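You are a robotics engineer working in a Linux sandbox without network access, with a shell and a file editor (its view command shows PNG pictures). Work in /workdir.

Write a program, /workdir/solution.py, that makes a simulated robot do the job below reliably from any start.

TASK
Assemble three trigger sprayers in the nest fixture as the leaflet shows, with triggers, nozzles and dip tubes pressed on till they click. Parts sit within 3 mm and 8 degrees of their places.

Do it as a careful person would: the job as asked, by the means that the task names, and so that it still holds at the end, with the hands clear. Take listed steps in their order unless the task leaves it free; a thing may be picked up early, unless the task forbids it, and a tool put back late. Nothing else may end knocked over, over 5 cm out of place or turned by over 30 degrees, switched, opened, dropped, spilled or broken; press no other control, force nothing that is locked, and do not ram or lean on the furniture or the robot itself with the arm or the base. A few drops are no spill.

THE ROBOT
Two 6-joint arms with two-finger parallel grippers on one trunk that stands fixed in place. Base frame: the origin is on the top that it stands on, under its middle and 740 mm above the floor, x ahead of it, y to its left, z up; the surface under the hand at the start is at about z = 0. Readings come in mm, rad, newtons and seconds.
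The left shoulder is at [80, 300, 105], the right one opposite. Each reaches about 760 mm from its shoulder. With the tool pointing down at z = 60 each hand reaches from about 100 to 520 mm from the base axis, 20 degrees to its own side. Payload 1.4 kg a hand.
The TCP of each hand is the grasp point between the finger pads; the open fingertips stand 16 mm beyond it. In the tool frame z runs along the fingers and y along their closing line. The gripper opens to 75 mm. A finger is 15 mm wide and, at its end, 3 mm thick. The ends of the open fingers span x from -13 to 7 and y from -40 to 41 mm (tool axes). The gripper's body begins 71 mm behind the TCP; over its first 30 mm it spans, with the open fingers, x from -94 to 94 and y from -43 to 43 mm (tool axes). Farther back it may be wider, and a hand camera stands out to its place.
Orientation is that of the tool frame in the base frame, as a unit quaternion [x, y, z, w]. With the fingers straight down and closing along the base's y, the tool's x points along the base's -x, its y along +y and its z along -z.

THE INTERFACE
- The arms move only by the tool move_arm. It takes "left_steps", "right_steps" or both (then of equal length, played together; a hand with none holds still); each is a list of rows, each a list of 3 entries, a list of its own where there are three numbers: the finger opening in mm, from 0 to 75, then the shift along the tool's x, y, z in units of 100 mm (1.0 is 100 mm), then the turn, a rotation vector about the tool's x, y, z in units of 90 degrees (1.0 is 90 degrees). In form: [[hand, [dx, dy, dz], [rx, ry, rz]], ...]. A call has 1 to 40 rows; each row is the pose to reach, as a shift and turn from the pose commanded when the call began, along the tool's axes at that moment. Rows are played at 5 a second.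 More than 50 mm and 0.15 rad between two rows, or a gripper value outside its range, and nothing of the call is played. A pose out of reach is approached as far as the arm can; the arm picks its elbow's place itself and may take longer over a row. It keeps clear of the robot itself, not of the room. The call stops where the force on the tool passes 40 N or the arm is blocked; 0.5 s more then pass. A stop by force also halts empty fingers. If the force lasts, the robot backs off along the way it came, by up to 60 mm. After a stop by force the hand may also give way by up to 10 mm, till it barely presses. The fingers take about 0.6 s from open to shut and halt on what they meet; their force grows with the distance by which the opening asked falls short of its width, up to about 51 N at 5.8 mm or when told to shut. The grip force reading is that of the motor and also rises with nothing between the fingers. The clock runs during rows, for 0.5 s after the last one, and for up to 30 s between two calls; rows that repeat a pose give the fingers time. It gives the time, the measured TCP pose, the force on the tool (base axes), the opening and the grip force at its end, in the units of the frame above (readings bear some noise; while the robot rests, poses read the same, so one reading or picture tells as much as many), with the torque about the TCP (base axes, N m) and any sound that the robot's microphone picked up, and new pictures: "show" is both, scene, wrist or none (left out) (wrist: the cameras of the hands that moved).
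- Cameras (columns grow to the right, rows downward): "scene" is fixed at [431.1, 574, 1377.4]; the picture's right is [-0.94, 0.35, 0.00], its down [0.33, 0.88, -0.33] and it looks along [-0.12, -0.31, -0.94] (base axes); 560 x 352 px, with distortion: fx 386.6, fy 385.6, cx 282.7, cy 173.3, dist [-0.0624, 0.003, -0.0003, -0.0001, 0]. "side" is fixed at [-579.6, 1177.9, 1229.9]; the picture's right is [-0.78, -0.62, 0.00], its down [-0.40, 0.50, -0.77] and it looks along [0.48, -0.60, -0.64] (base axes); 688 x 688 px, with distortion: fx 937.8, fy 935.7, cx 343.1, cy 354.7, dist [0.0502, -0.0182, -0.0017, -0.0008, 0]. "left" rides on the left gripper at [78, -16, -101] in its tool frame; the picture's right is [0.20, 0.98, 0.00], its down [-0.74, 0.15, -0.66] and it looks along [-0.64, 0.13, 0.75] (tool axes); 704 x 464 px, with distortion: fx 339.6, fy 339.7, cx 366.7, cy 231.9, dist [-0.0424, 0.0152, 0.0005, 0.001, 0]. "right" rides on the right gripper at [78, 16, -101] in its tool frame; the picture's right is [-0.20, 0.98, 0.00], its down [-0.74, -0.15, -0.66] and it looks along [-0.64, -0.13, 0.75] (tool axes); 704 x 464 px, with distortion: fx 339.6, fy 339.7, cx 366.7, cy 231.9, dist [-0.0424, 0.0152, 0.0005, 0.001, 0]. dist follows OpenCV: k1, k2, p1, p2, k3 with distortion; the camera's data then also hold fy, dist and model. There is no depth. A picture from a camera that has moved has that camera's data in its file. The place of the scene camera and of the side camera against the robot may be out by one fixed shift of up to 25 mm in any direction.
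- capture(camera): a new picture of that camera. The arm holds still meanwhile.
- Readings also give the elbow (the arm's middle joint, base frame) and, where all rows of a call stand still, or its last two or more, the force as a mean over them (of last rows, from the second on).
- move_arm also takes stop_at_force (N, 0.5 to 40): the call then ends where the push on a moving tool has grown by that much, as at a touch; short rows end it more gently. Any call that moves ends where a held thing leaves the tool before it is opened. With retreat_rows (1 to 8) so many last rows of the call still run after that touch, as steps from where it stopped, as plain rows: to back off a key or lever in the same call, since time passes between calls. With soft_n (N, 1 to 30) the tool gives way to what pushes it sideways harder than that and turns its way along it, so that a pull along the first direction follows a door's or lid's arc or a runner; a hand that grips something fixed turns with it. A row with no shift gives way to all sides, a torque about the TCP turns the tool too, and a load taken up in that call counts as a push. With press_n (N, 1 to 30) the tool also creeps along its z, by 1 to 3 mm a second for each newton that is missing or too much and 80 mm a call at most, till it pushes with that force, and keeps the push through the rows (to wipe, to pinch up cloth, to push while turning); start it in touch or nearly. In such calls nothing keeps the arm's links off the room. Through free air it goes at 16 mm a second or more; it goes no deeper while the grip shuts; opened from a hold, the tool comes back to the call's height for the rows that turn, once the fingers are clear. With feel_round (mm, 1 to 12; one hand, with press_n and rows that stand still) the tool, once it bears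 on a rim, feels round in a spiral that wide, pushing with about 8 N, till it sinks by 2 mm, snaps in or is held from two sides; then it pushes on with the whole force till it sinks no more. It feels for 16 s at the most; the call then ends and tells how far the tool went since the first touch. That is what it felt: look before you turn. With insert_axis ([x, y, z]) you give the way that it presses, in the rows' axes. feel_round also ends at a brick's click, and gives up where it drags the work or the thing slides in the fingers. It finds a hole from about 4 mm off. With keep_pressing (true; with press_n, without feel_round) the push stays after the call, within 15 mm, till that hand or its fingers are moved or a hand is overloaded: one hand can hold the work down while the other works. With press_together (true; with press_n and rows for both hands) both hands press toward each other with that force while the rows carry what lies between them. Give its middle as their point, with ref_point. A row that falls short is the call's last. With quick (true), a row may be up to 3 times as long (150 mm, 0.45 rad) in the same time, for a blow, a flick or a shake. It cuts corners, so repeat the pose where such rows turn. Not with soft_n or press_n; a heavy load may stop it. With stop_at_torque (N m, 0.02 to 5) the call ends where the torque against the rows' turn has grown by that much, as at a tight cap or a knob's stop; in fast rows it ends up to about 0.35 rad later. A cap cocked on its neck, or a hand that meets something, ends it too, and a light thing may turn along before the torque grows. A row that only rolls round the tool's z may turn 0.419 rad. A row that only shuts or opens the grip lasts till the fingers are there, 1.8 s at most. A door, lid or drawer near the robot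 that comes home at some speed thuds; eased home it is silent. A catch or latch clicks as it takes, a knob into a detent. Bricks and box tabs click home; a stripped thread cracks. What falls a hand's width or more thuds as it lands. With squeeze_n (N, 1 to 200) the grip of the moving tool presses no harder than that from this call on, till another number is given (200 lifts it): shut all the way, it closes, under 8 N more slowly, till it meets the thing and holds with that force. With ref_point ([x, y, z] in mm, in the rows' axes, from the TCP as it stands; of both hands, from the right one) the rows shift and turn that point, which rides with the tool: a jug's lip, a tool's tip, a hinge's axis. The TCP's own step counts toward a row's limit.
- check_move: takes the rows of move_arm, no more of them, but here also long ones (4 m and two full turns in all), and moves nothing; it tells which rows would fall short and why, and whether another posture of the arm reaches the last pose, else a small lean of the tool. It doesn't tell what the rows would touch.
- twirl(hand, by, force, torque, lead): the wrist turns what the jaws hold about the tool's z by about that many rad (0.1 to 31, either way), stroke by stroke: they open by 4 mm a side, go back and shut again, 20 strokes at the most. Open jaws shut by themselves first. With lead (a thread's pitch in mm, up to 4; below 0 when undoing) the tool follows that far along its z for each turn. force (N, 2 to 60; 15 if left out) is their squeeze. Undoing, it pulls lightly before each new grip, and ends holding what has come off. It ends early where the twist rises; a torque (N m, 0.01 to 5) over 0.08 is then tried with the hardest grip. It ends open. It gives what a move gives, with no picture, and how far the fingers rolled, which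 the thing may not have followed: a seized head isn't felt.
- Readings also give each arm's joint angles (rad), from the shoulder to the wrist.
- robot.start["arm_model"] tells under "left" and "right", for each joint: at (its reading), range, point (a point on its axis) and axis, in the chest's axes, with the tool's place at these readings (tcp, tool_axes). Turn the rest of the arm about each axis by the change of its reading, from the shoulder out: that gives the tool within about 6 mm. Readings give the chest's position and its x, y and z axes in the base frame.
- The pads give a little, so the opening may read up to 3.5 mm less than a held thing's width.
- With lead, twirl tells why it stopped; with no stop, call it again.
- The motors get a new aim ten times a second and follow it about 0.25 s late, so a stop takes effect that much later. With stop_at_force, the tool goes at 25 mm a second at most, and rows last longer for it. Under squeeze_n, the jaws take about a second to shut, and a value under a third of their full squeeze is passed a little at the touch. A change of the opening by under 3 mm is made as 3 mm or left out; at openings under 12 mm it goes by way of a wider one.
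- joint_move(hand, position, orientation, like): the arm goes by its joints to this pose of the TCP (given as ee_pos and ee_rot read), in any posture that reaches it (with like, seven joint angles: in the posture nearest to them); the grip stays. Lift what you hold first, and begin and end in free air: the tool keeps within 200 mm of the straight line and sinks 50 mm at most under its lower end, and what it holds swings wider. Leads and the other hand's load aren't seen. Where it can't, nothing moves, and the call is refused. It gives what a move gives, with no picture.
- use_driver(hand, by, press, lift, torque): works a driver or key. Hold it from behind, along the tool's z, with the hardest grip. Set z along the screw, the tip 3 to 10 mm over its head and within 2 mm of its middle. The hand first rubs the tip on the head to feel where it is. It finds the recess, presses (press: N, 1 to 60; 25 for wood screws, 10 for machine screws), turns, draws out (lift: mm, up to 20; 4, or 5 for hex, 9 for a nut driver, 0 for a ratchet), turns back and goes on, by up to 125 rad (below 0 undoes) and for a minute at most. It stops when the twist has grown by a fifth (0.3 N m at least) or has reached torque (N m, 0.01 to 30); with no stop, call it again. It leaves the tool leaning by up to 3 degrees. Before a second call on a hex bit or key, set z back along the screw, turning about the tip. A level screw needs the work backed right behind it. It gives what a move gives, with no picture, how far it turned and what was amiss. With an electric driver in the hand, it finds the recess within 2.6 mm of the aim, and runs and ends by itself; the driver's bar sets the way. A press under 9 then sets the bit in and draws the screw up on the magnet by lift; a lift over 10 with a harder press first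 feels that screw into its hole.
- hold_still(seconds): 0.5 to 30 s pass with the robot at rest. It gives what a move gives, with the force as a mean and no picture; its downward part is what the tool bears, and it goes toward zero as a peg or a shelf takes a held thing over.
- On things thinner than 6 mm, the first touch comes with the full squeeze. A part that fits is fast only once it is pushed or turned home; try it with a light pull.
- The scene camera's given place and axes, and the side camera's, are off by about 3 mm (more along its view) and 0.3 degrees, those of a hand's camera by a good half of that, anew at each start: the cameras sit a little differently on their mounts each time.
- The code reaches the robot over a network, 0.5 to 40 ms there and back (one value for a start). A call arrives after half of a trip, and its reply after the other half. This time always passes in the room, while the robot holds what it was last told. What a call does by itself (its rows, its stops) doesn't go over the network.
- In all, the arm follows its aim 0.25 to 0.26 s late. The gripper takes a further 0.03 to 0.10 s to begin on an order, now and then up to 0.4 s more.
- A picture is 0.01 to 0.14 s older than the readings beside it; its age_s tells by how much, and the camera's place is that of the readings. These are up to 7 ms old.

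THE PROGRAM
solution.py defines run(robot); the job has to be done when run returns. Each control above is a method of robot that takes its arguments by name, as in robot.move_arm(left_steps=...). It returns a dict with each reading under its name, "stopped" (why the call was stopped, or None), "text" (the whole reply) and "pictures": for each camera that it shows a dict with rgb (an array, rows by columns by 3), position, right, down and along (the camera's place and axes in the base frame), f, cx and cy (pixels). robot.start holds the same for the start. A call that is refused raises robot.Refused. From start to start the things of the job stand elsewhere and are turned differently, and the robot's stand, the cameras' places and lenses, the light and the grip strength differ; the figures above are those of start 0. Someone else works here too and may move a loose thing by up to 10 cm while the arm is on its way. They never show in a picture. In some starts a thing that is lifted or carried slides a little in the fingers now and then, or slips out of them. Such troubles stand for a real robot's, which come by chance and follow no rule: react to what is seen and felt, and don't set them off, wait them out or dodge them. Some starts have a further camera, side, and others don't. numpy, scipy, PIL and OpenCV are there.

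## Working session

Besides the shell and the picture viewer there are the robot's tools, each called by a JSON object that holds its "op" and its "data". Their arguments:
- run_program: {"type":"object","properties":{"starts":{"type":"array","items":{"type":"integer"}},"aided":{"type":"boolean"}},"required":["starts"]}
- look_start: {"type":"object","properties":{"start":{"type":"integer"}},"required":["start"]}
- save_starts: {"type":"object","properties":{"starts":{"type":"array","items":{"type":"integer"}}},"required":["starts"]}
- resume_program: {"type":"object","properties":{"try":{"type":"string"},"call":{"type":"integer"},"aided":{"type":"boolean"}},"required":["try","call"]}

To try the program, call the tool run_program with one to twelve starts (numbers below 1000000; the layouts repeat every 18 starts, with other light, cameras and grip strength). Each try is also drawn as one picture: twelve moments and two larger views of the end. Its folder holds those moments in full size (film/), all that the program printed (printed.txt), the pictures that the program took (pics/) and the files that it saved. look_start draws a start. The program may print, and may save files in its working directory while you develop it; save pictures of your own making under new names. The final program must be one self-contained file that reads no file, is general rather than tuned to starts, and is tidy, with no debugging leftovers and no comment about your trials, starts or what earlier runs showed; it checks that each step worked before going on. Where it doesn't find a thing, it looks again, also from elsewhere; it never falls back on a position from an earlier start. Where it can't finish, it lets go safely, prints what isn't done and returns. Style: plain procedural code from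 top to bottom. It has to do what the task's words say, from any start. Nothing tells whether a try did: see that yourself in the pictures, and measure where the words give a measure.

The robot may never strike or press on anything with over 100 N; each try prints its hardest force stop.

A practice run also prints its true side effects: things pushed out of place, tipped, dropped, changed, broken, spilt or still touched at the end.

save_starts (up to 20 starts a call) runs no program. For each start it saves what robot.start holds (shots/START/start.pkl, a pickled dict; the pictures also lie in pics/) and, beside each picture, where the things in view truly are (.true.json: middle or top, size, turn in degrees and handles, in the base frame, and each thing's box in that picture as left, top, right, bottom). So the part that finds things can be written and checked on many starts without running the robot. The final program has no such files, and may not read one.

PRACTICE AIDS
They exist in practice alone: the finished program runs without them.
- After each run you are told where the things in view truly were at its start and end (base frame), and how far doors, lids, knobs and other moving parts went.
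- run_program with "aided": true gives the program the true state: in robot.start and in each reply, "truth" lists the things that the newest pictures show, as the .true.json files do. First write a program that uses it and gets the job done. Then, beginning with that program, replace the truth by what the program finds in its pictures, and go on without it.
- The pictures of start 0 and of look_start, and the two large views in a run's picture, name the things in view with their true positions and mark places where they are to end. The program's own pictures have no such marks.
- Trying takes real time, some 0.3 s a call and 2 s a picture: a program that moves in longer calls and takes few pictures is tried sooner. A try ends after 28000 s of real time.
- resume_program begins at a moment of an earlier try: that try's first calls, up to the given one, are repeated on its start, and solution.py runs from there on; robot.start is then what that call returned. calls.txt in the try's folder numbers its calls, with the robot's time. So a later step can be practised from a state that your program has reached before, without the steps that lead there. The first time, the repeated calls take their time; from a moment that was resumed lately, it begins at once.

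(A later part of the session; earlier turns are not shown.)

```bash
cd /workdir && cat src/d_see.py src/e_space.py
```

```text
# ---------------------------------------------------------------- pictures

BLUR = 0.25                     # pixels by which a whole outline may seem to swell or shrink


def new_thing(kind, pose, mm=10.0, rad=0.2):
    """A thing's pose is fitted about its home, to which it is held as firmly as told."""
    return Record(kind=kind, shape=SHAPES[kind], pose=pose, home=pose, nest=None, level=False,
                  firm=np.diag(spread(mm, rad) ** -2.0), by_colour="finger" not in kind)


def fingers_at(tool, width):
    return [new_thing(kind, tool @ shift(y=side * width / 2), 1e-3, 1e-5)
            for kind, side in (("finger+", 1), ("finger-", -1))]


def camera_pose(raw):
    T = shift(*raw["position"])
    T[:3, :3] = Rotation.from_matrix(
        np.transpose([raw["right"], raw["down"], raw["along"]])).as_matrix()
    return T


def colour_maps(rgb, clear):
    """How much each pixel looks like each material, judged against the table's blue."""
    logs = np.log(cv2.GaussianBlur(rgb.astype(np.float32), (0, 0), 1.1) + 8)
    samples = logs[clear][::7]
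    hue = 2 * samples[:, 0] - 1.4 * samples[:, 1] - 0.6 * samples[:, 2]
    table = samples[hue < np.percentile(hue, 3) + 0.16]
    red, green, blue = np.moveaxis(logs - np.median(table, 0), 2, 0)
    warm, tint = red - blue, (red + blue) / 2 - green

    def ramp(values, low, high):
        return np.clip((values - low) / (high - low), 0, 1)

    solid = ramp(warm + 2.5 * tint, 0.08, 0.28)
    pale = ramp(tint, 0.02, 0.045) * ramp(green - warm, -0.7, -0.5)
    cream = ramp(warm - 3 * tint, 0.34, 0.44) * ramp(green, -0.8, -0.5)
    light = solid * ramp(tint, 0.2, 0.12) * np.max([pale, cream, ramp(green, 0.15, 0.35)], 0)
    maps = {"solid": solid, "violet": ramp(tint, 0.12, 0.36), "light": light}
    return {name: (255 * values).astype(np.uint8) for name, values in maps.items()}


def new_view(arm, raw):
    smooth = cv2.GaussianBlur(raw["rgb"].astype(np.float32), (0, 0), 0.7)
    gx = cv2.Scharr(smooth, cv2.CV_32F, 1, 0).astype(np.int16)
    gy = cv2.Scharr(smooth, cv2.CV_32F, 0, 1).astype(np.int16)
    view = Record(arm=arm, q=arm.q, width=arm.width, terms=error_terms(arm, arm.q, arm.way),
                  rgb=raw["rgb"], gx=gx, gy=gy, grain=max(np.median(length(gx[::4, ::4])), 12.0),
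                  size=np.array(raw["rgb"].shape[1::-1]), centre=np.array([raw["cx"], raw["cy"]]),
                  focal=np.array([raw["f"], raw.get("fy", raw["f"])]),
                  lens=np.array(raw.get("dist", np.zeros(5)), float))
    place_camera(view)
    view.clear = ~silhouette(view, own_fingers(view), 4)
    view.clear[int(CLEAR_ROWS * view.size[1]):] = False
    view.colours = colour_maps(view.rgb, view.clear)
    return view


def cameras_at(arm, views, errors):
    """Where the arm's model has the views' cameras, for each row of errors."""
    q = np.array([view.q + errors @ view.terms.T for view in views])
    return base_pose(arm, errors) @ tool_at(arm, q) @ arm.mount


def place_camera(view):
    view.pose = view.home = cameras_at(view.arm, [view], view.arm.error)[0]
    J = jacobian(view.arm, view.q, view.home[:3, 3])
    view.firm = np.linalg.inv(J @ J.T * 0.0012 ** 2 + np.diag(spread(0.2, 0.0007) ** 2))


def project(view, points):
    """Pixels of points that are given in the camera's frame."""
    z = np.maximum(points[..., Z], 1.0)
    x, y = np.clip(points[..., X] / z, -1.6, 1.6), np.clip(points[..., Y] / z, -1.6, 1.6)
    k1, k2, p1, p2, k3 = view.lens
    r = x * x + y * y
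    gain = 1 + r * (k1 + r * (k2 + r * k3)) + 2 * (p1 * y + p2 * x)
    return np.stack([x * gain + p2 * r, y * gain + p1 * r], -1) * view.focal + view.centre


def pixels(view, points):
    return project(view, apply(inv(view.pose), points))


def rays(view, spots):
    K = np.diag([*view.focal, 1.0])
    K[:2, 2] = view.centre
    flat = cv2.undistortPoints(np.array(spots, float).reshape(-1, 1, 2), K, view.lens)[:, 0]
    return unit(np.column_stack([flat, np.ones(len(flat))]))


def value_at(image, spots):
    """The image's values at the given pixels; zero outside it."""
    u, v = np.rint(spots[..., 0]).astype(int), np.rint(spots[..., 1]).astype(int)
    inside = (u >= 0) & (u < image.shape[1]) & (v >= 0) & (v < image.shape[0])
    return image[v * inside, u * inside] * inside


def silhouette(view, things, grow=0):
    mask = np.zeros(view.size[::-1], np.uint8)
    for thing in things:
        for solid in thing.shape.solids:
            points = apply(inv(view.pose) @ thing.pose, solid)
            if len(points) <= 16:
                points = np.linspace(points, points[:, None], 9).reshape(-1, 3)
            points = points[np.abs(points[:, :2]).max(1) < 1.6 * points[:, Z]]
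            if len(points):
                outline = cv2.convexHull(np.rint(16 * project(view, points)).astype(np.int32))
                cv2.fillConvexPoly(mask, outline, 1, cv2.LINE_8, 4)
    return cv2.dilate(mask, None, iterations=grow) > 0


def own_fingers(view):
    return fingers_at(view.pose @ inv(view.arm.mount), view.width)


def hidden(thing, eye, points, slack):
    """Which points lie behind the thing, shrunk by slack, as seen from the eye."""
    back = inv(thing.pose)
    eye = apply(back, [eye])[0]
    lines = apply(back, points) - eye
    out = np.zeros(len(points), bool)
    centre = thing.shape.middle - eye
    nearest = lines * np.clip(lines @ centre / (lines ** 2).sum(1), 0, 1)[:, None]
    near = np.flatnonzero(length(nearest - centre) < thing.shape.radius + 2)
    for planes in thing.shape.planes if len(near) else ():
        rate = lines[near] @ planes[:, :3].T
        rate[np.abs(rate) < 1e-9] = 1e-9
        t = -(planes[:, :3] @ eye + planes[:, 3] + slack) / rate
        out[near] |= np.where(rate < 0, t, 0).max(1) < np.where(rate > 0, t, 1).min(1).clip(max=1)
    return out


def facing(view, thing):
    """How squarely the two faces beside each edge sample look at the camera."""
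    form = thing.shape
    toward = unit((inv(thing.pose) @ view.pose)[:3, 3] - form.points)
    return (toward * form.n1).sum(1), (toward * form.n2).sum(1)


def visible_edges(view, thing, others):
    """Indices of the thing's edge samples that should show in the picture."""
    form = thing.shape
    a, b = facing(view, thing)
    index = np.flatnonzero((a * b < 0) | (form.sharp & (np.minimum(a, b) > 0.12)))
    spots = pixels(view, apply(thing.pose, form.points[index]))
    index = index[((spots > 3) & (spots < view.size * [1, CLEAR_ROWS] - 4)).all(1)]
    for other in [thing] + [o for o in others if o is not thing]:
        if len(index):
            points = apply(thing.pose, form.points[index])
            index = index[~hidden(other, view.pose[:3, 3], points, 0.15)]
    return index


def find_edges(view, thing, others, scope):
    """The picture's strongest edges within scope pixels of each visible edge sample.

    A wide search goes by the outline of the thing's colour alone, which is never ambiguous.
    """
    form = thing.shape
    index = visible_edges(view, thing, others)
    wide = scope > 3.5 and thing.by_colour
    if wide and len(index):
        eye = view.pose[:3, 3]
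        beside = apply(thing.pose, form.points[index] + 0.8 * (form.n1 + form.n2)[index])
        behind = beside + 300 * unit(beside - eye)
        alike = [o for o in [thing, *others] if o.kind in VIOLET or thing.kind not in VIOLET]
        index = index[~np.any([hidden(o, eye, behind, 0) for o in alike], 0)]
    if len(index) < 10:
        return None
    spots = pixels(view, apply(thing.pose, form.points[index]))
    ahead = pixels(view, apply(thing.pose, (form.points + form.along)[index])) - spots
    along = unit(ahead)
    across = along[:, ::-1] * [-1, 1]
    offsets = np.arange(-scope - 0.5, scope + 0.6, 0.5)
    probe = (spots[:, None] + offsets[:, None] * across[:, None]).astype(np.float32)
    beyond = pixels(view, apply(thing.pose, (form.points + form.n1 + form.n2)[index])) - spots
    side = np.sign((across * beyond).sum(1))
    if wide:
        outward = (across * side[:, None])[:, None]
        colour = view.colours["violet" if thing.kind in VIOLET else "solid"]
        power = sum(share * cv2.remap(colour, (probe + far * outward).astype(np.float32), None,
                                      cv2.INTER_LINEAR, borderMode=cv2.BORDER_REPLICATE)
                    for far, share in ((-2, 1.0), (-0.7, 1.0), (0.7, -1.0), (2, -1.0), (4, -0.5)))
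        power, skew, grain = np.maximum(power, 0), 0, 35
    else:
        gx, gy = (cv2.remap(g, probe, None, cv2.INTER_CUBIC) for g in (view.gx, view.gy))
        rise = gx * across[:, 0, None, None] + gy * across[:, 1, None, None]
        skew = length(gx * along[:, 0, None, None] + gy * along[:, 1, None, None])[:, 1:-1]
        power, grain = length(rise) * (rise.sum(2) * form.shade[index, None] >= 0), view.grain
    left, mid, right = power[:, :-2], power[:, 1:-1], power[:, 2:]
    peaks = np.where((mid >= left) & (mid > right) & (skew < 0.5 * mid), mid, 0)
    offsets = offsets[1:-1] + 0.25 * (left - right) / np.minimum(left - 2 * mid + right, -1e-6)
    best = np.argsort(-peaks, 1)[:, :3]
    peaks, offsets = np.take_along_axis(peaks, best, 1), np.take_along_axis(offsets, best, 1)
    peaks = peaks * (peaks > np.maximum(2.2 * grain, 0.3 * peaks[:, :1]))
    span = np.minimum(length(ahead) / 3, 1)
    return Record(view=view, thing=thing, index=index, spots=spots, across=across, span=span,
                  offsets=np.where(peaks > 0, offsets, 1e3),
                  outline=side * (np.prod(facing(view, thing), 0)[index] < 0),
                  weights=span[:, None] * peaks ** 2 / (peaks ** 2 + (7 * grain) ** 2))


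def edge_misses(found):
    """For each sample: pixels to the nearest edge, its weight, and the slope in space."""
    view = found.view
    points = apply(found.thing.pose, found.thing.shape.points[found.index])
    seen = apply(inv(view.pose), points)
    misses = ((project(view, seen) - found.spots) * found.across).sum(1)[:, None] - found.offsets
    pick = np.arange(len(points)), np.abs(misses).argmin(1)
    flat = found.across * view.focal / seen[:, Z:]
    slope = np.column_stack([flat, -(flat * seen[:, :2]).sum(1) / seen[:, Z]])
    return misses[pick], found.weights[pick], slope @ view.pose[:3, :3].T, points


def in_sight(view, thing):
    x, y, z = apply(inv(view.pose) @ thing.pose, [thing.shape.middle])[0]
    size = thing.shape.radius
    return (abs(x) < 1.2 * z + 1.6 * size and -0.8 * z - 1.3 * size < y < 0.45 * z + 1.1 * size
            and length([x, y, z]) < 500 + size)


def all_edges(views, things, others, scope):
    found = []
    for view in views:
        around = list({id(t): t for t in [*things, *others] if in_sight(view, t)}.values())
        around += own_fingers(view)
        found += [find_edges(view, t, around, scope) for t in things if in_sight(view, t)]
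    return [f for f in found if f]


def adjust(views, things, scopes, others=(), arms=(), steady=False):
    """Fit the things' poses to the pictures, with the given arms' errors and the cameras' poses.

    Steady cameras stay where they are.
    """
    nodes = [*views, *things]
    slot = {id(node): np.arange(6) + 6 * k for k, node in enumerate(nodes)}
    count = len(ERROR_MEAN)
    slot.update({id(arm): np.arange(count) + 6 * len(nodes) + count * k
                 for k, arm in enumerate(arms)})
    size = 6 * len(nodes) + count * len(arms)
    before = [view.pose for view in views]
    for scope in scopes:
        edges = all_edges(views, things, others, scope)
        for scale in (scope / 2, scope / 3, scope / 4):
            terms, slopes = [], {}
            for arm in arms:
                terms.append((slot[id(arm)], np.eye(count), (arm.error - ERROR_MEAN) / ERROR_SPREAD))
                own = [view for view in views if view.arm is arm]
                trials = arm.error + 0.01 * ERROR_SPREAD * np.eye(count + 1, count, -1)
                for view, cameras in zip(own, cameras_at(arm, own, trials)):
                    view.home = cameras[0]
                    slopes[id(view)] = gap(cameras[1:], cameras[0]).T / 0.01
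            for k, node in enumerate(nodes):
                columns, J = slot[id(node)], np.eye(6)
                if id(node) in slopes:
                    columns = np.concatenate([columns, slot[id(node.arm)]])
                    J = np.hstack([J, -slopes[id(node)]])
                root = np.linalg.cholesky(node.firm).T
                home = before[k] if steady and k < len(views) else node.home
                terms.append((columns, root @ J, root @ gap(node.pose, home)))
            for found in edges:
                miss, weight, slope, points = edge_misses(found)
                weight = weight / (1 + (miss / scale) ** 2) ** 2
                root = np.sqrt(weight * 30 / (30 + weight.sum())) / max(0.4 * scale, 0.25)
                J = np.hstack([slope, np.cross(points - found.thing.pose[:3, 3], slope),
                               -slope, -np.cross(points - found.view.pose[:3, 3], slope)])
                rows = np.column_stack([J, miss]) * root[:, None]
                swell = BLUR * found.outline * root + 1e-9
                rows -= np.outer(swell, swell @ rows) * (1 - (1 + swell @ swell) ** -0.5) / (
                    swell @ swell)
                terms.append((np.concatenate([slot[id(found.thing)], slot[id(found.view)]]),
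                              rows[:, :-1], rows[:, -1]))
            H, b = np.zeros((size, size)), np.zeros(size)
            for columns, J, miss in terms:
                H[np.ix_(columns, columns)] += J.T @ J
                b[columns] += J.T @ miss
            step = -np.linalg.solve(H, b)
            for node in nodes:
                node.pose = nudge(node.pose, step[slot[id(node)]])
            for arm in arms:
                set_error(arm, arm.error + ERROR_SPREAD * step[slot[id(arm)]])
    for view, pose in zip(views, before if steady else ()):
        view.pose = pose


def edge_share(views, thing, others=()):
    """The share of the thing's visible edges that the pictures bear out, and how many show."""
    hits = total = 0.0
    for found in all_edges(views, [thing], others, 1.5):
        hits += found.span @ (np.abs(found.offsets).min(1) < 0.9)
        total += found.span.sum()
    return hits / max(total, 1e-9), total


# ---------------------------------------------------------------- calibration

def fit_mount(arm, views):
    """Find how the camera sits on the hand from the outlines of its own fingers."""
    given = arm.mount
    firm = np.diag(spread(4, 0.003) ** -2.0)
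    for scope in (14, 9, 5, 3, 2):
        edges = []
        for view in views:
            local = Record(**{**vars(view), "pose": arm.mount})
            fingers = fingers_at(np.eye(4), view.width)
            edges += [find_edges(local, finger, fingers, scope) for finger in fingers]
        for scale in (scope / 2, scope / 3, scope / 4):
            H, b = firm.copy(), firm @ gap(arm.mount, given)
            for found in filter(None, edges):
                found.view.pose = arm.mount
                miss, weight, slope, points = edge_misses(found)
                weight = weight / (1 + (miss / scale) ** 2) ** 2 / (2 * scale) ** 2
                J = -np.hstack([slope, np.cross(points - arm.mount[:3, 3], slope)])
                H += J.T @ (J * weight[:, None])
                b += J.T @ (miss * weight)
            arm.mount = nudge(arm.mount, -np.linalg.solve(H, b))


def rough_calibration(arm, views):
    """Find the joint offsets at which the lines of sight to matched features meet."""
    sift = cv2.SIFT_create(900, contrastThreshold=0.015)
    features = []
    for view in views:
        clear = cv2.erode(view.clear.astype(np.uint8), None, iterations=6)
        keys, looks = sift.detectAndCompute(view.rgb, clear)
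        features.append((rays(view, [k.pt for k in keys]), looks) if len(keys) > 8 else None)
    pairs = []
    for i, j in zip(*np.triu_indices(len(views), 1)):
        if features[i] and features[j]:
            matches = cv2.BFMatcher().knnMatch(features[i][1], features[j][1], 2)
            matches = [m for m, second in matches if m.distance < 0.75 * second.distance]
            pairs += [(i, j, *features[i][0][m.queryIdx], *features[j][0][m.trainIdx],
                       min(1, 20 / len(matches))) for m in matches]
    if len(pairs) < 40:
        return
    pairs = np.array(pairs)
    first, second = pairs[:, :2].astype(int).T
    for scale in np.geomspace(0.06, 0.002, 24):
        trials = arm.error + 0.01 * ERROR_SPREAD * np.eye(7, len(ERROR_MEAN), -1)
        cameras = cameras_at(arm, views, trials)
        a = np.einsum("nkij,nj->kni", cameras[first, :, :3, :3], pairs[:, 2:5])
        b = np.einsum("nkij,nj->kni", cameras[second, :, :3, :3], pairs[:, 5:8])
        base = np.swapaxes(unit(cameras[second, :, :3, 3] - cameras[first, :, :3, 3]), 0, 1)
        misses = (np.cross(a, base) * b).sum(2) / np.hypot(
            length(np.cross(a, base)), length(np.cross(b, base)) + 1e-6)
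        J = (misses[1:] - misses[0]) / 0.01
        weight = pairs[:, 8] / (1 + (misses[0] / scale) ** 2) ** 2 / (2 * scale) ** 2
        step = np.zeros(len(ERROR_MEAN))
        step[:6] = np.linalg.solve(J * weight @ J.T + np.eye(6), J @ (misses[0] * weight)
                                   + ((arm.error - ERROR_MEAN) / ERROR_SPREAD)[:6])
        set_error(arm, arm.error - step * ERROR_SPREAD)
    for view in views:
        place_camera(view)

# ---------------------------------------------------------------- keeping clear

MAP_CORNER, MAP_SIZE = np.array([-300, -800]), np.array([1200, 1800])
MARGINS = (1.5, 3, 6, 13)       # sideways room that the height maps allow for
LEVERS = np.array([300, 300, 300, 150, 120, 60])    # about how far each joint moves the hand
PARKED = (65, 230, 165, 10)


def skin(solid, spacing):
    """Points spread over the faces and edges of a convex solid."""
    hull = ConvexHull(np.array(solid, float))
    mix = np.array([(a, b, 24 - a - b) for a in range(25) for b in range(25 - a)]) / 24
    points = (mix @ hull.points[hull.simplices]).reshape(-1, 3)
    planes = np.unique(hull.equations.round(2) + 0.0, axis=0, return_index=True)[1]
    faces = np.abs(points @ hull.equations[planes, :3].T + hull.equations[planes, 3]) < 0.01
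    points, kept = points[np.argsort(-faces.sum(1), kind="stable")], []
    while len(points):
        kept.append(points[0])
        points = points[length(points - points[0]) > spacing]
    return np.array(kept)


def finger_skin():
    levels = [rect(back, front, inner, outer, z) for z, back, front, inner, outer in FINGER]
    return np.vstack([levels[0], skin(levels[0] + levels[1], 5), skin(levels[1] + levels[4], 10)])


FINGER_SKIN = finger_skin()
PALM_SKIN = np.vstack([skin(box(-96, 12, -47, 47, -100, -60), 14),
                       skin(box(-80, -8, -36, 36, -200, -100), 20),
                       skin(box(10, 72, -28, 28, -128, -108), 16),
                       skin(box(70, 102, -32, 32, -126, -93), 12)])
BALL = unit(np.array(box(-1, 1, -1, 1, -1, 1) + ring(0, 0, 0, 1, count=4) + [(0, 0, -1)]))


def height_map(things):
    """The height of the tallest thing over each square mm of the table."""
    heights = np.zeros(MAP_SIZE, np.uint8)
    for thing in things:
        for solid, planes in zip(thing.shape.solids, thing.shape.planes):
            cells = apply(thing.pose, solid)[:, :2] - MAP_CORNER
            low, high = np.clip([cells.min(0), cells.max(0) + 2], 0, MAP_SIZE).astype(int)
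            x, y = np.ogrid[low[X]:high[X], low[Y]:high[Y]]
            top, bottom = 255.0, -1.0
            for a, b, c, d in planes @ inv(thing.pose):
                z = (0.3 - d - a * (x + MAP_CORNER[X]) - b * (y + MAP_CORNER[Y]))
                if c > -1e-3:
                    top = np.minimum(top, z / max(c, 1e-3))
                else:
                    bottom = np.maximum(bottom, z / c)
            patch = heights[low[X]:high[X], low[Y]:high[Y]]
            patch[:] = np.maximum(patch, np.where(top >= np.minimum(bottom, 255), top, 0))
    return heights


def obstacles(job, without=None):
    """Height maps of all that is known, widened by each of the margins."""
    heights = np.maximum(job.floor, height_map([p for p in job.parts if p is not without]))
    return np.array([cv2.dilate(heights, (np.hypot(*np.ogrid[-13:14, -13:14]) <= margin)
                                .astype(np.uint8)) for margin in MARGINS])


def cells_of(points):
    cells = np.clip((points[..., :2] - MAP_CORNER + 0.5).astype(int), 0, MAP_SIZE - 1)
    return cells[..., X], cells[..., Y]


def headroom(maps, arm, q, opening, load=None):
    """How far the hand stays above things, for each row of joint angles and each margin."""
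    frames = [arm.base @ frame for frame in links(arm, q)]
    fingers = FINGER_SKIN + np.reshape(opening, (-1, 1, 1)) * [0, 0.5, 0]
    fine = apply(frames[6], np.hstack([fingers, fingers * [1, -1, 1]]))
    fine[..., Z] -= np.tile(np.interp(FINGER_SKIN[:, Z], (-60, TIP), (3, 0)), 2)
    if load is not None:
        fine = np.hstack([fine, apply(frames[6], load)])
    coarse = np.hstack([apply(frames[6], PALM_SKIN)]
                       + [frames[k][:, None, :3, 3] + 42 * BALL for k in (3, 4)])
    here, there = cells_of(fine), cells_of(coarse)
    rooms = np.minimum([(fine[..., Z] - heights[here]).min(1) for heights in maps], np.repeat(
        [(coarse[..., Z] - heights[there]).min(1) - 2 for heights in maps[2:]], 2, 0))
    local = apply(inv(frames[1]) @ frames[6], PALM_SKIN[::2])
    local[..., Z] -= np.clip(local[..., Z], 0, UPPER_ARM)
    return np.where(length(local).min(1) > 48, rooms, -99).T


def way_cost(maps, arm, stops, opening, load, ends):
    """The length of a way through joint angles, plus a toll where it comes close to things."""
    size = np.abs(np.diff(stops, axis=0)) @ LEVERS
    q = np.vstack([np.linspace(a, b, int(s / 16) + 2) for a, b, s in zip(stops, stops[1:], size)])
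    tools = hand_at(arm, q)
    apart = np.min([length(gap(tools, end) * spread(1, 100)) for end in ends], 0)
    room = headroom(maps, arm, q, opening, load)[np.arange(len(q)), np.digitize(apart, (8, 20, 45))]
    return size.sum() + 1000 * max(0, (np.minimum(0.25 * apart, 14) - room).max())


def raised(arm, q):
    """Postures above the given one and nearer to the shoulder."""
    T = hand_at(arm, q)
    foot = shift(60, 300 * arm.side) @ turn(Z, -arm.side * q[0])
    out, _, z = (inv(foot) @ T)[:3, 3]
    level = foot @ turn(Y, np.pi - np.array([20, 45]) * DEG) @ turn(Z, -arm.side * q[5])
    options = []
    for pull, height in ((0, z + 35), (0, 115), (40, 125), (0, 150), (100, 150), (out - 260, 165)):
        poses = np.array([T, *level])
        poses[:, :3, 3] = T[:3, 3] - pull * foot[:3, X] + [0, 0, max(0, height - z)]
        options += [option for option in reach(arm, poses) if leeway(option) > 0.08][:2]
    return options


def travel(job, arm, goal, opening=None):
    """Go to the given joint angles round whatever stands in the way, with the other arm parked."""
    if leeway(goal - arm.error[:6]) < -0.15:
        return False
    for other in job.arms:
        if other is not arm:
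            park(job, other)
    maps = obstacles(job)
    start = true_joints(arm)
    arm.opening = arm.opening if opening is None else opening
    load = arm.load and apply(arm.load.held, arm.load.shape.points[::8])
    common = max(arm.opening, arm.width), load, hand_at(arm, [start, goal])
    best = way_cost(maps, arm, [start, goal], *common), [goal]
    if best[0] > np.abs(goal - start) @ LEVERS + 1:
        ups, downs = ([(0, end)] + [(way_cost(maps, arm, [end, q], *common), q)
                                    for q in raised(arm, end)] for end in (start, goal))
        ways = [(a + b, np.abs(up - down) @ LEVERS, up, down) for a, up in ups for b, down in downs]
        for cost, size, up, down in sorted(ways, key=lambda way: way[0] + way[1]):
            if cost + size < best[0]:
                cost += way_cost(maps, arm, [up, down], *common)
                best = min(best, (cost, [up, down, goal]), key=lambda way: way[0])
    note("travel", arm.name, round(best[0]), len(best[1]))
    arm.parked = False
    return follow(job, arm, best[1])


def park(job, arm):
    if not arm.parked:
        arm.parked = True
        travel(job, arm, posture(arm, *PARKED))
        arm.parked = True
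```

```bash
cd /workdir && cat src/f_find.py src/g_parts.py src/h_survey.py
```

```text
# ---------------------------------------------------------------- finding the furniture

def table_grid(step, z=0.0):
    x, y = np.mgrid[-90:700:step, -520:820:step]
    return np.stack([x, y, np.full(x.shape, z)], -1).astype(float)


def view_weight(view, points):
    """How well a view shows points: 1 from near and above, 0 out of sight."""
    toward = view.pose[:3, 3] - points
    far = length(toward)
    return (value_at(view.clear, pixels(view, points)) * toward[..., Z] / far
            * 200 / np.maximum(far, 130))


def best_views(views, points, count):
    weights = np.array([view_weight(view, points).mean() for view in views])
    return [views[k] for k in np.argsort(-weights)[:count] if weights[k] > 0.05]


def table_top(views):
    """A map of the table's extent: the hull of the places where its blue shows."""
    grid = table_grid(5)
    bare = np.any([value_at(view.clear & (view.colours["solid"] < 40), pixels(view, grid))
                   & (view_weight(view, grid) > 0.1) for view in views], 0).astype(np.uint8)
    bare = cv2.morphologyEx(bare, cv2.MORPH_OPEN, np.ones((5, 5), np.uint8))
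    rows, columns = cells_of(grid[bare > 0])
    outline = cv2.convexHull(np.column_stack([columns, rows]).astype(np.int32))
    return cv2.erode(cv2.fillConvexPoly(np.zeros(MAP_SIZE, np.uint8), outline, 1), None,
                     iterations=8) > 0


def footprint_scores(ground, kind, yaw, step):
    """How well the thing's footprint, with bare table round it, matches the map at each place."""
    low, high = SHAPES[kind].corners.min(0), SHAPES[kind].corners.max(0)
    grid = np.mgrid[-240:241:step, -240:241:step, 0:1].T[0].swapaxes(0, 1)
    x, y, _ = np.moveaxis(apply(turn(Z, -yaw), grid), 2, 0)
    back = 30 if kind == "leaflet" else high[X]
    along, across = (x > low[X]) & (x < back), np.abs(y) < high[Y]
    zones = [(along & across, 1), (across & (np.abs(x - low[X] + 7) < 7), -0.4),
             (along & (np.abs(np.abs(y) - high[Y] - 7) < 7), -0.5),
             (along & across & ((x < low[X] + 14) | (np.abs(y) > high[Y] - 14)), 1)]
    return cv2.filter2D(ground, -1, sum(zone * share / zone.sum() for zone, share in zones),
                        borderType=cv2.BORDER_CONSTANT)


def find_furniture(views, known, kind):
    """Look for a tray, the fixture or the leaflet; None if the pictures don't show it."""
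    grid = table_grid(4, 3.0)
    bare, filled = np.zeros((2, *grid.shape[:2]))
    for view in views:
        spots = pixels(view, grid)
        weight = view_weight(view, grid) ** 3 * ~value_at(silhouette(view, known, 3), spots)
        solid = value_at(view.colours["light" if kind == "leaflet" else "solid"], spots) / 255
        bare, filled = bare + 2 * weight * (1 - solid), filled + weight * solid
    ground = (filled - bare) / (filled + bare + 1e-3)
    yaws = np.arange(-39, 40, 3) * DEG
    scores = np.array([footprint_scores(ground, kind, yaw, 4) for yaw in yaws])
    for _ in range(3):
        k, i, j = np.unravel_index(scores.argmax(), scores.shape)
        scores[:, length(grid - grid[i, j]) < 30] = -9
        thing = new_thing(kind, shift(*grid[i, j, :2]) @ turn(Z, yaws[k]))
        thing.firm = np.diag(np.array([20, 20, 0.02, 1e-4, 1e-4, 0.1]) ** -2.0)
        near = best_views(views, apply(thing.pose, thing.shape.points[::9]), 4)
        shares = []
        for view in near:
            loose = new_thing(kind, thing.pose, 5, 0.02)
            adjust([view], [loose], (16, 9, 5, 3, 2), known, steady=True)
            shares.append(edge_share([view], loose, known)[0])
        if near and max(shares) > 0.5:
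            return thing
    return None


# ---------------------------------------------------------------- finding the parts

def resting(kind, *turns):
    """Poses of a part on the floor with its middle over the origin, from (pitch, roll) pairs."""
    form = SHAPES[kind]
    poses = np.array([turn(Y, pitch * DEG) @ turn(X, roll * DEG) for pitch, roll in turns])
    poses = poses @ shift(*-form.middle)
    return shift(z=-apply(poses, form.corners)[..., Z].min(1)) @ poses


RESTS = {"body": resting("body", (0, 0), (-27.3, 0), (2.2, 90), (2.2, -90), (90, 0), (-90, 0)),
         "tube": resting("tube", (-2.6, 0), (0, 0)),
         "trigger": resting("trigger", (-33.5, 0), (0, 90), (0, -90), (15.5, 180), (0, 0), (90, 0)),
         "nozzle": resting("nozzle", (0, 0), (90, 0), (0, 180)),
         "piston": resting("piston", (0, 0), (90, 0), (0, 180))}
LEANS = {kind: resting(kind, *[(pitch, roll) for pitch in range(-75, 76, 15) for roll in rolls])
         for kind, rolls in (("body", range(0, 360, 45)), ("trigger", range(0, 360, 30)),
                             ("nozzle", (0, 45, 135, 180)), ("piston", (0, 180)), ("tube", (0,)))}


def own_colour(kind):
    return "violet" if kind in VIOLET else "light"


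def evidence(view, kind, known):
    """For each pixel: above 0 where it speaks for a new part of this kind, below where against."""
    known = [thing for thing in known if in_sight(view, thing)]
    colour = view.colours[own_colour(kind)] / np.float32(255)
    if kind in VIOLET:
        alike = [thing for thing in known if thing.kind in (*VIOLET, "leaflet")]
    else:
        alike = [thing for thing in known if thing.kind not in (*VIOLET, *TRAYS)]
        plain = np.maximum(view.colours["solid"] / np.float32(255) - view.colours["violet"] / 128, 0)
        colour = np.maximum(colour, 0.8 * plain * ~silhouette(view, known, 2))
    signs = 2 * colour - 1
    return np.where(silhouette(view, alike, 2), np.minimum(signs, 0.1), signs).astype(np.float32)


def unhidden(view, points, known):
    shown = np.ones(len(points), bool)
    for thing in known:
        if in_sight(view, thing):
            shown &= ~hidden(thing, view.pose[:3, 3], points, 0)
    return shown


def clearest_views(views, place, known, count):
    """The views that show a place best, and from different sides."""
    points = place + 10 * BALL * [1, 1, 0.4]
    weights = np.array([view_weight(view, points).mean() for view in views])
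    for k in np.flatnonzero(weights):
        weights[k] = (view_weight(views[k], points) * unhidden(views[k], points, known)).mean()
    sides = unit(np.array([view.pose[:3, 3] for view in views]) - place)
    chosen = []
    while len(chosen) < count and weights.max() > 0.08:
        k = weights.argmax()
        chosen.append(views[k])
        weights = weights * np.minimum(1, 0.6 + length(sides - sides[k])) * (np.arange(len(views)) != k)
    return chosen


def likely_places(job, views, signs, kind, fresh):
    """Places where the pictures agree on something of the part's colour, best first."""
    points = table_grid(3)
    height, size = {"body": (22, 7), "tube": (13, 2), "piston": (9, 1)}.get(kind, (8, 2))
    points[..., Z] = job.floor[cells_of(points)]
    possible = (job.table[cells_of(points)] & (points[..., Z] < 56)).ravel()
    points[..., Z] += np.where((points[..., Z] < 2) & (kind == "tube"), 5, height)
    flat = points.reshape(-1, 3)
    marks = [value_at(signs[id(view.rgb)] * view.clear, pixels(view, flat)) for view in views]
    some = np.flatnonzero((np.max(marks[-fresh:], 0) > 0.3) & possible)
    total, weight = np.zeros((2, len(flat)))
    for view, mark in zip(views, marks):
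        share = view_weight(view, flat[some]) ** 2
        share[share > 0] *= unhidden(view, flat[some][share > 0], job.furniture + job.parts)
        total[some] += share * (mark[some] + 0.3)
        weight[some] += share
    votes = cv2.GaussianBlur((total / (weight + 0.08)).clip(0).reshape(points.shape[:2]), (0, 0),
                             size / 2)
    places = []
    while votes.max() > 0.3 and len(places) < 12:
        places.append(flat[votes.argmax()])
        votes[length((points - places[-1])[..., :2]) < 12 + 3 * size] = 0
    return places


def edge_layers(view, signs, low, high):
    """Part of a picture as edge strengths in eight directions, and its colour's evidence."""
    size = tuple((high - low).tolist())

    def cut(image):
        return cv2.warpAffine(image, np.array([[1.0, 0, -low[0]], [0, 1, -low[1]]]), size)

    gx, gy = cut(view.gx).astype(np.float32), cut(view.gy).astype(np.float32)
    rises = [length(gx * np.cos(a) + gy * np.sin(a)) for a in np.arange(8) * np.pi / 8]
    layers = []
    for k in range(8):
        power = np.maximum(rises[k] - 1.5 * rises[k - 4] - view.grain, 0)
        layers.append(power / (power + 8 * view.grain))
    return np.array([cv2.GaussianBlur(cv2.dilate(layer, None), (0, 0), 1)
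                     for layer in [*layers, cut(signs)]]), cut


def guesses(job, views, signs, kind, place, rests):
    """For each turn and rest, the pose near a place that best matches the pictures; best first."""
    form = SHAPES[kind]
    yaws = turn(Z, np.arange(0, 360, 4 if kind == "tube" else 10) * DEG)
    poses = (yaws[:, None] @ rests).reshape(-1, 4, 4)
    poses = shift(*place[:2], job.floor[cells_of(place)]) @ poses
    x, y, step = {"body": (22, 22, 2.2), "tube": (54, 3.6, 1.8),
                  "trigger": (18, 18, 1.8)}.get(kind, (9.6, 9.6, 1.2))
    moves = apply(yaws.repeat(len(rests), 0),
                  np.mgrid[-x:x + 1:step, -y:y + 1:step, 0:1].reshape(3, -1).T)
    lower = cv2.erode(job.floor, None, iterations=5)
    level, upper = (heights[cells_of(place + moves)].astype(float)
                    for heights in (lower, cv2.dilate(lower, None, iterations=7)))
    if np.any(upper > level + 1):
        moves, level = np.hstack([moves, moves]), np.hstack([level, upper])
    moves[..., Z] = level - job.floor[cells_of(place)] + 8 * (level == 6) * (kind == "tube")
    order = np.random.default_rng(0).permutation(len(form.points))
    scores = np.zeros(moves.shape[:2])
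    for view in views:
        toward = unit((inv(poses) @ view.pose)[:, :3, 3] - form.middle)
        a, b = toward @ form.n1[order].T, toward @ form.n2[order].T
        shows = (a * b < 0) | (form.sharp[order] & (np.minimum(a, b) > 0.12))
        index = order[np.argsort(~shows, 1, kind="stable")[:, :70]]
        spots = pixels(view, apply(poses, form.points[index]))
        ahead = pixels(view, apply(poses, (form.points + form.along)[index])) - spots
        layer = np.rint(np.arctan2(ahead[..., 0], -ahead[..., 1]) * 8 / np.pi).astype(int) % 8
        middles = apply(poses, [form.middle])
        slides = np.rint(pixels(view, middles + moves) - pixels(view, middles)).astype(int)
        spots = np.rint(spots).astype(int)
        low = spots.min((0, 1)) + slides.min((0, 1))
        high = spots.max((0, 1)) + slides.max((0, 1)) + 1
        layers, cut = edge_layers(view, signs[id(view.rgb)], low, high)
        around = place + 0.5 * form.radius * BALL * [1, 1, 0]
        front = [t for t in job.furniture + job.parts if t.kind in (*RESTS, "body tray", "fixture")
                 and hidden(t, view.pose[:3, 3], around, 0).any()]
        clear = cut((view.clear & ~silhouette(view, front)).astype(np.uint8))
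        layers = np.where(clear, layers[:8] + 0.25 * layers[8], 0.25).astype(np.float32)
        stride = [1, high[0] - low[0]]
        cells = (layer * clear.size + (spots - low) @ stride).astype(np.int32)
        weight = 0.2 + view_weight(view, place + 10 * BALL).mean()
        for k in range(len(poses)):
            scores[k] += weight * layers.take(cells[k, :, None] + slides[k] @ stride).mean(0)
    best = moves[np.arange(len(poses)), scores.argmax(1)]
    return (shift(*best.T) @ poses)[np.argsort(-scores.max(1))]


def difference(kind, A, B):
    """The angle between two poses of a part, as far as its symmetry lets it show."""
    if kind == "nozzle":
        return np.min([angle_between(A, B @ turn(Z, k * np.pi / 2)) for k in range(4)], 0)
    if kind in ("piston", "tube"):
        axis = Z if kind == "piston" else X
        return np.arccos(np.clip((A[..., :3, axis] * B[..., :3, axis]).sum(-1), -1, 1))
    return angle_between(A, B)


def belief(views, part, known, signs=None):
    """How well the pictures bear a part out.

    That is the share of its edges that show, less the shares of wrong colour within it,
    of its own colour round it, and of edges within it that it doesn't have.
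    """
    others = [thing for thing in known if thing is not part]
    tally, whole, seen = np.zeros(4), np.full(4, 1e-6), False
    for found in all_edges(views, [part], others, 1.5):
        view, nearest = found.view, np.abs(found.offsets).min(1)
        seen |= value_at(view.clear, pixels(view, apply(part.pose, part.shape.points)))
        inside = silhouette(view, [part]).astype(np.uint8)
        wider = cv2.dilate(inside, None, iterations=2)
        rim = (cv2.dilate(inside, None, iterations=5) > wider) & view.clear
        rows, columns = np.nonzero(wider)
        far = length((inv(view.pose) @ part.pose @ shift(*part.shape.middle))[:3, 3])
        points = apply(view.pose, rays(view, np.column_stack([columns, rows])) * far)
        shown = unhidden(view, points, others) & view.clear[rows, columns]
        spots = rows[shown], columns[shown]
        core = cv2.erode(inside, None)[spots] > 0
        lacking = view.colours["violet" if part.kind in VIOLET else "solid"][spots] < 100
        lacking |= (view.colours["violet"][spots] > 128) & (part.kind not in VIOLET)
        lacking &= (view.colours["light"][spots] < 128) | (part.kind != "nozzle")
        drawn = np.zeros_like(inside)
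        drawn[tuple(np.rint(found.spots[nearest < 2]).astype(int).T[::-1])] = 1
        stray = core & (cv2.dilate(drawn, None, iterations=2)[spots] == 0) & (part.kind != "tube")
        energy = length(view.gx[spots]) ** 2 + length(view.gy[spots]) ** 2
        own = signs[id(view.rgb)] if signs else evidence(view, part.kind, others)
        tally += (found.span @ (nearest < 0.9), lacking[core].sum(), (own[rim] > 0.3).sum(),
                  energy[stray].sum())
        whole += found.span.sum(), core.sum(), rim.sum(), energy.sum()
    return tally / (whole + [4, 0, 0, 0]) @ [min(1, np.mean(seen) / 0.6), -1, -1, -1]


def fit_part(views, kind, pose, known, level, signs=None):
    """Refine a guess, either freely or keeping its height and tilt, and judge the result."""
    part = new_thing(kind, pose, 4, 0.15)
    if level:
        part.firm = np.diag(np.array([6, 6, 0.3, 0.003, 0.003, 0.2]) ** -2.0)
    loose = [Record(**{**vars(view), "home": view.pose, "firm": view.firm / 6}) for view in views]
    adjust(loose, [part], (6 if kind in VIOLET else 3.5, 3.5, 2.5, 2), known)
    part.level, part.belief = level, belief(loose, part, known, signs) + 0.05 * level
    return part


def possible(job, part):
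    """Whether the part lies on something, and not in it."""
    points = apply(part.pose, part.shape.points)
    above = points[:, Z] - job.floor[cells_of(points)]
    depths = np.max([np.full(len(points), -9.0)] + [
        depth_in(planes, apply(inv(other.pose), points)) for other in job.parts if other is not part
        for planes in other.shape.planes], 0)
    return (min(above.min(), -depths.max()) < 2.5 and np.percentile(above, 6) > -2.5
            and np.mean(depths > -0.5) < 0.2)


def identify(job, views, signs, kind, place):
    """The part of this kind that best explains the pictures at a place, with its belief."""
    known = job.furniture + job.parts
    best = Record(belief=0.0)
    for rests in (RESTS[kind], LEANS[kind]):
        poses = guesses(job, views, signs, kind, place, rests)
        for _ in range(4):
            for level in (True, False) if rests is RESTS[kind] and kind != "tube" else (False,):
                part = fit_part(views, kind, poses[0], known, level, signs)
                if part.belief > best.belief and possible(job, part):
                    best = part
            if best.belief > 0.75 and best.pose[Z, Z] > 0.8:
                return best
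            alike = length(poses[:, Z, :3] - poses[0, Z, :3]) < 0.1
            poses = poses[(difference(kind, poses, poses[0]) > 25 * DEG)
                          & ~(alike & (kind == "nozzle") & (abs(poses[0, Z, Z]) > 0.9))]
        if not 0.12 < best.belief < 0.6:
            break
    return best


def missing(job, kind):
    return 3 - sum(part.kind == kind for part in job.parts)


def find_racked_tubes(job, views):
    for rack in [thing for thing in job.furniture if thing.kind == "rack"]:
        for y in (-48, 0, 48):
            known, hub = job.furniture + job.parts, apply(rack.pose, [(50, y, 20)])[0]
            near = clearest_views(views, hub, known, 3)
            tube = fit_part(near, "tube", rack.pose @ shift(63.3, y, 20), known, True)
            note("racked", 0, 0, (inv(rack.pose) @ tube.pose)[X, 3], tube.belief)
            if tube.belief > 0.4 and missing(job, "tube") and possible(job, tube):
                job.parts.append(tube)


def find_parts(job, views, kind, fresh=0):
    """Add the unknown parts of a kind that show in the views, or in the last fresh ones."""
    tried, doubtful = [], []
    if kind == "tube" and missing(job, kind):
        find_racked_tubes(job, views)
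    while missing(job, kind):
        known = job.furniture + job.parts
        signs = {id(view.rgb): evidence(view, kind, known) for view in views}
        for place in likely_places(job, views, signs, kind, fresh):
            near = clearest_views(views, place, known, 3)
            if near and all(length(place - other) > 8 for other in tried):
                tried.append(place)
                doubtful.append(identify(job, near, signs, kind, place))
                doubtful[-1].belief -= 0.08 * (len(near) == 1)
                note("candidate", kind, place, len(near), doubtful[-1].belief)
                if doubtful[-1].belief > 0.55:
                    break
        doubtful = sorted((part for part in doubtful if part.belief > 0.36 and possible(job, part)),
                          key=lambda part: part.belief)
        if not doubtful:
            return
        job.parts.append(doubtful.pop())


# ---------------------------------------------------------------- looking round

SWEEP = ([(swing, 260, 135, 0, 0, 75) for swing in (50, 20, -10, -35, -60)]
         + [(swing, 270, 150, 8, roll, opening) for swing, roll, opening in
            ((-55, -50, 45), (-30, 50, 45), (-15, -70, 15), (10, 70, 15), (35, -50, 30))])
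OUTLOOKS = [(swing, out, up, lean, roll) for swing in range(-90, 131, 20)
            for out, up, lean in ((150, 130, -20), (190, 135, -25), (200, 160, 0), (280, 110, -12),
                                  (330, 135, 3), (400, 115, 5), (470, 125, 18), (520, 120, 28))
            for roll in (-100, -50, 0, 50, 100)]
FURNITURE = ("leaflet", "parts tray", "fixture", "rack", "body tray")


def look(job, arm):
    set_fingers(job, arm, arm.opening, 1, show="wrist")
    return new_view(arm, job.reply["pictures"][arm.name])


def search_area(job, place, size):
    """Points over the table, each with a wish to see it that fades with its distance from place."""
    points = table_grid(20).reshape(-1, 3)
    points[:, Z] = job.floor[cells_of(points)] + 8.0
    shoulder = np.hypot(points[:, X] - 60, np.abs(points[:, Y]) - 300)
    points = points[(points[:, Z] < 64) & (shoulder < 680) & (shoulder > 70)]
    return Record(points=points, wish=1 / (1 + (length(points - place) / size) ** 4))


def mark_seen(job, area, view):
    weight = view_weight(view, area.points) * unhidden(view, area.points, job.furniture + job.parts)
    area.wish *= 1 - np.clip(1.6 * weight, 0, 0.85)


def look_further(job, area):
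    """Take the picture that shows most of what is still to be seen."""
    maps = np.maximum(obstacles(job), 80)
    options = []
    for arm in job.arms:
        q = np.array([posture(arm, *outlook) for outlook in OUTLOOKS])
        q = q[leeway(q - arm.error[:6]) > 0.08]
        for goal in q[headroom(maps, arm, q, 75)[:, -1] > 5]:
            view = Record(**{**vars(arm.sample), "pose": hand_at(arm, goal) @ arm.mount})
            shown = np.clip(1.6 * view_weight(view, area.points), 0, 0.85)
            way = np.abs(goal - arm.q) @ LEVERS + 600 * arm.parked
            options.append((shown @ area.wish / (3000 + way), arm, goal, shown))
    _, arm, goal, shown = max(options, key=lambda option: option[0])
    area.wish *= 1 - 0.4 * shown
    travel(job, arm, goal, 75)
    view = look(job, arm)
    mark_seen(job, area, view)
    return view


def take_stock(job, views, fresh):
    """Find what isn't known yet, and calibrate the arms on all that is."""
    count = len(job.furniture)
    for kind in FURNITURE:
        if all(thing.kind != kind for thing in job.furniture):
            job.furniture += filter(None, [find_furniture(views, job.furniture, kind)])
    fixed = [thing for thing in job.furniture if thing.kind in FURNITURE[1:]]
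    scopes = (14, 9, 6, 3.5, 2.5, 2) if len(job.furniture) > count else (6, 3.5, 2)
    adjust(views, fixed + job.parts, scopes, job.furniture, job.arms)
    if len(job.furniture) > count:
        leaflet = [thing for thing in job.furniture if thing.kind == "leaflet"]
        adjust(views, leaflet, (14, 8, 5), job.furniture, steady=True)
    job.floor, job.table = height_map(job.furniture), table_top(views)
    for kind in RESTS:
        find_parts(job, views, kind, fresh)
    adjust(views, fixed + job.parts, (3.5, 2.5, 2), job.furniture, job.arms)
    job.floor = height_map(job.furniture)


def survey(job):
    """Sweep both cameras over the table, then look further until everything is found."""
    for arm in job.arms:
        follow(job, arm, [posture(arm, 0, 260, 150, 5), posture(arm, *PARKED)], rest=0)
        arm.parked = True
    views = []
    for arm in job.arms:
        own = []
        for *outlook, opening in SWEEP:
            travel(job, arm, posture(arm, *outlook), opening)
            own.append(look(job, arm))
        fit_mount(arm, own[::2])
        rough_calibration(arm, own)
        arm.sample = own[0]
        views += own
    take_stock(job, views, len(views))
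    area = search_area(job, (250, 150, 0), 520)
    for view in views:
        mark_seen(job, area, view)
    for _ in range(6):
        note("stock", [t.kind for t in job.furniture], [missing(job, kind) for kind in RESTS])
        if len(job.furniture) > len(FURNITURE) and not any(missing(job, kind) for kind in RESTS):
            break
        views += [look_further(job, area) for _ in range(4)]
        take_stock(job, views, 4)


def search(job, kind, place, views=()):
    """Look for the missing parts of a kind, near the given place first."""
    views, area = list(views), search_area(job, place, 130)
    for view in views:
        mark_seen(job, area, view)
    for _ in range(20):
        if views:
            find_parts(job, views, kind, 1)
        if not missing(job, kind):
            return
        views.append(look_further(job, area))
```

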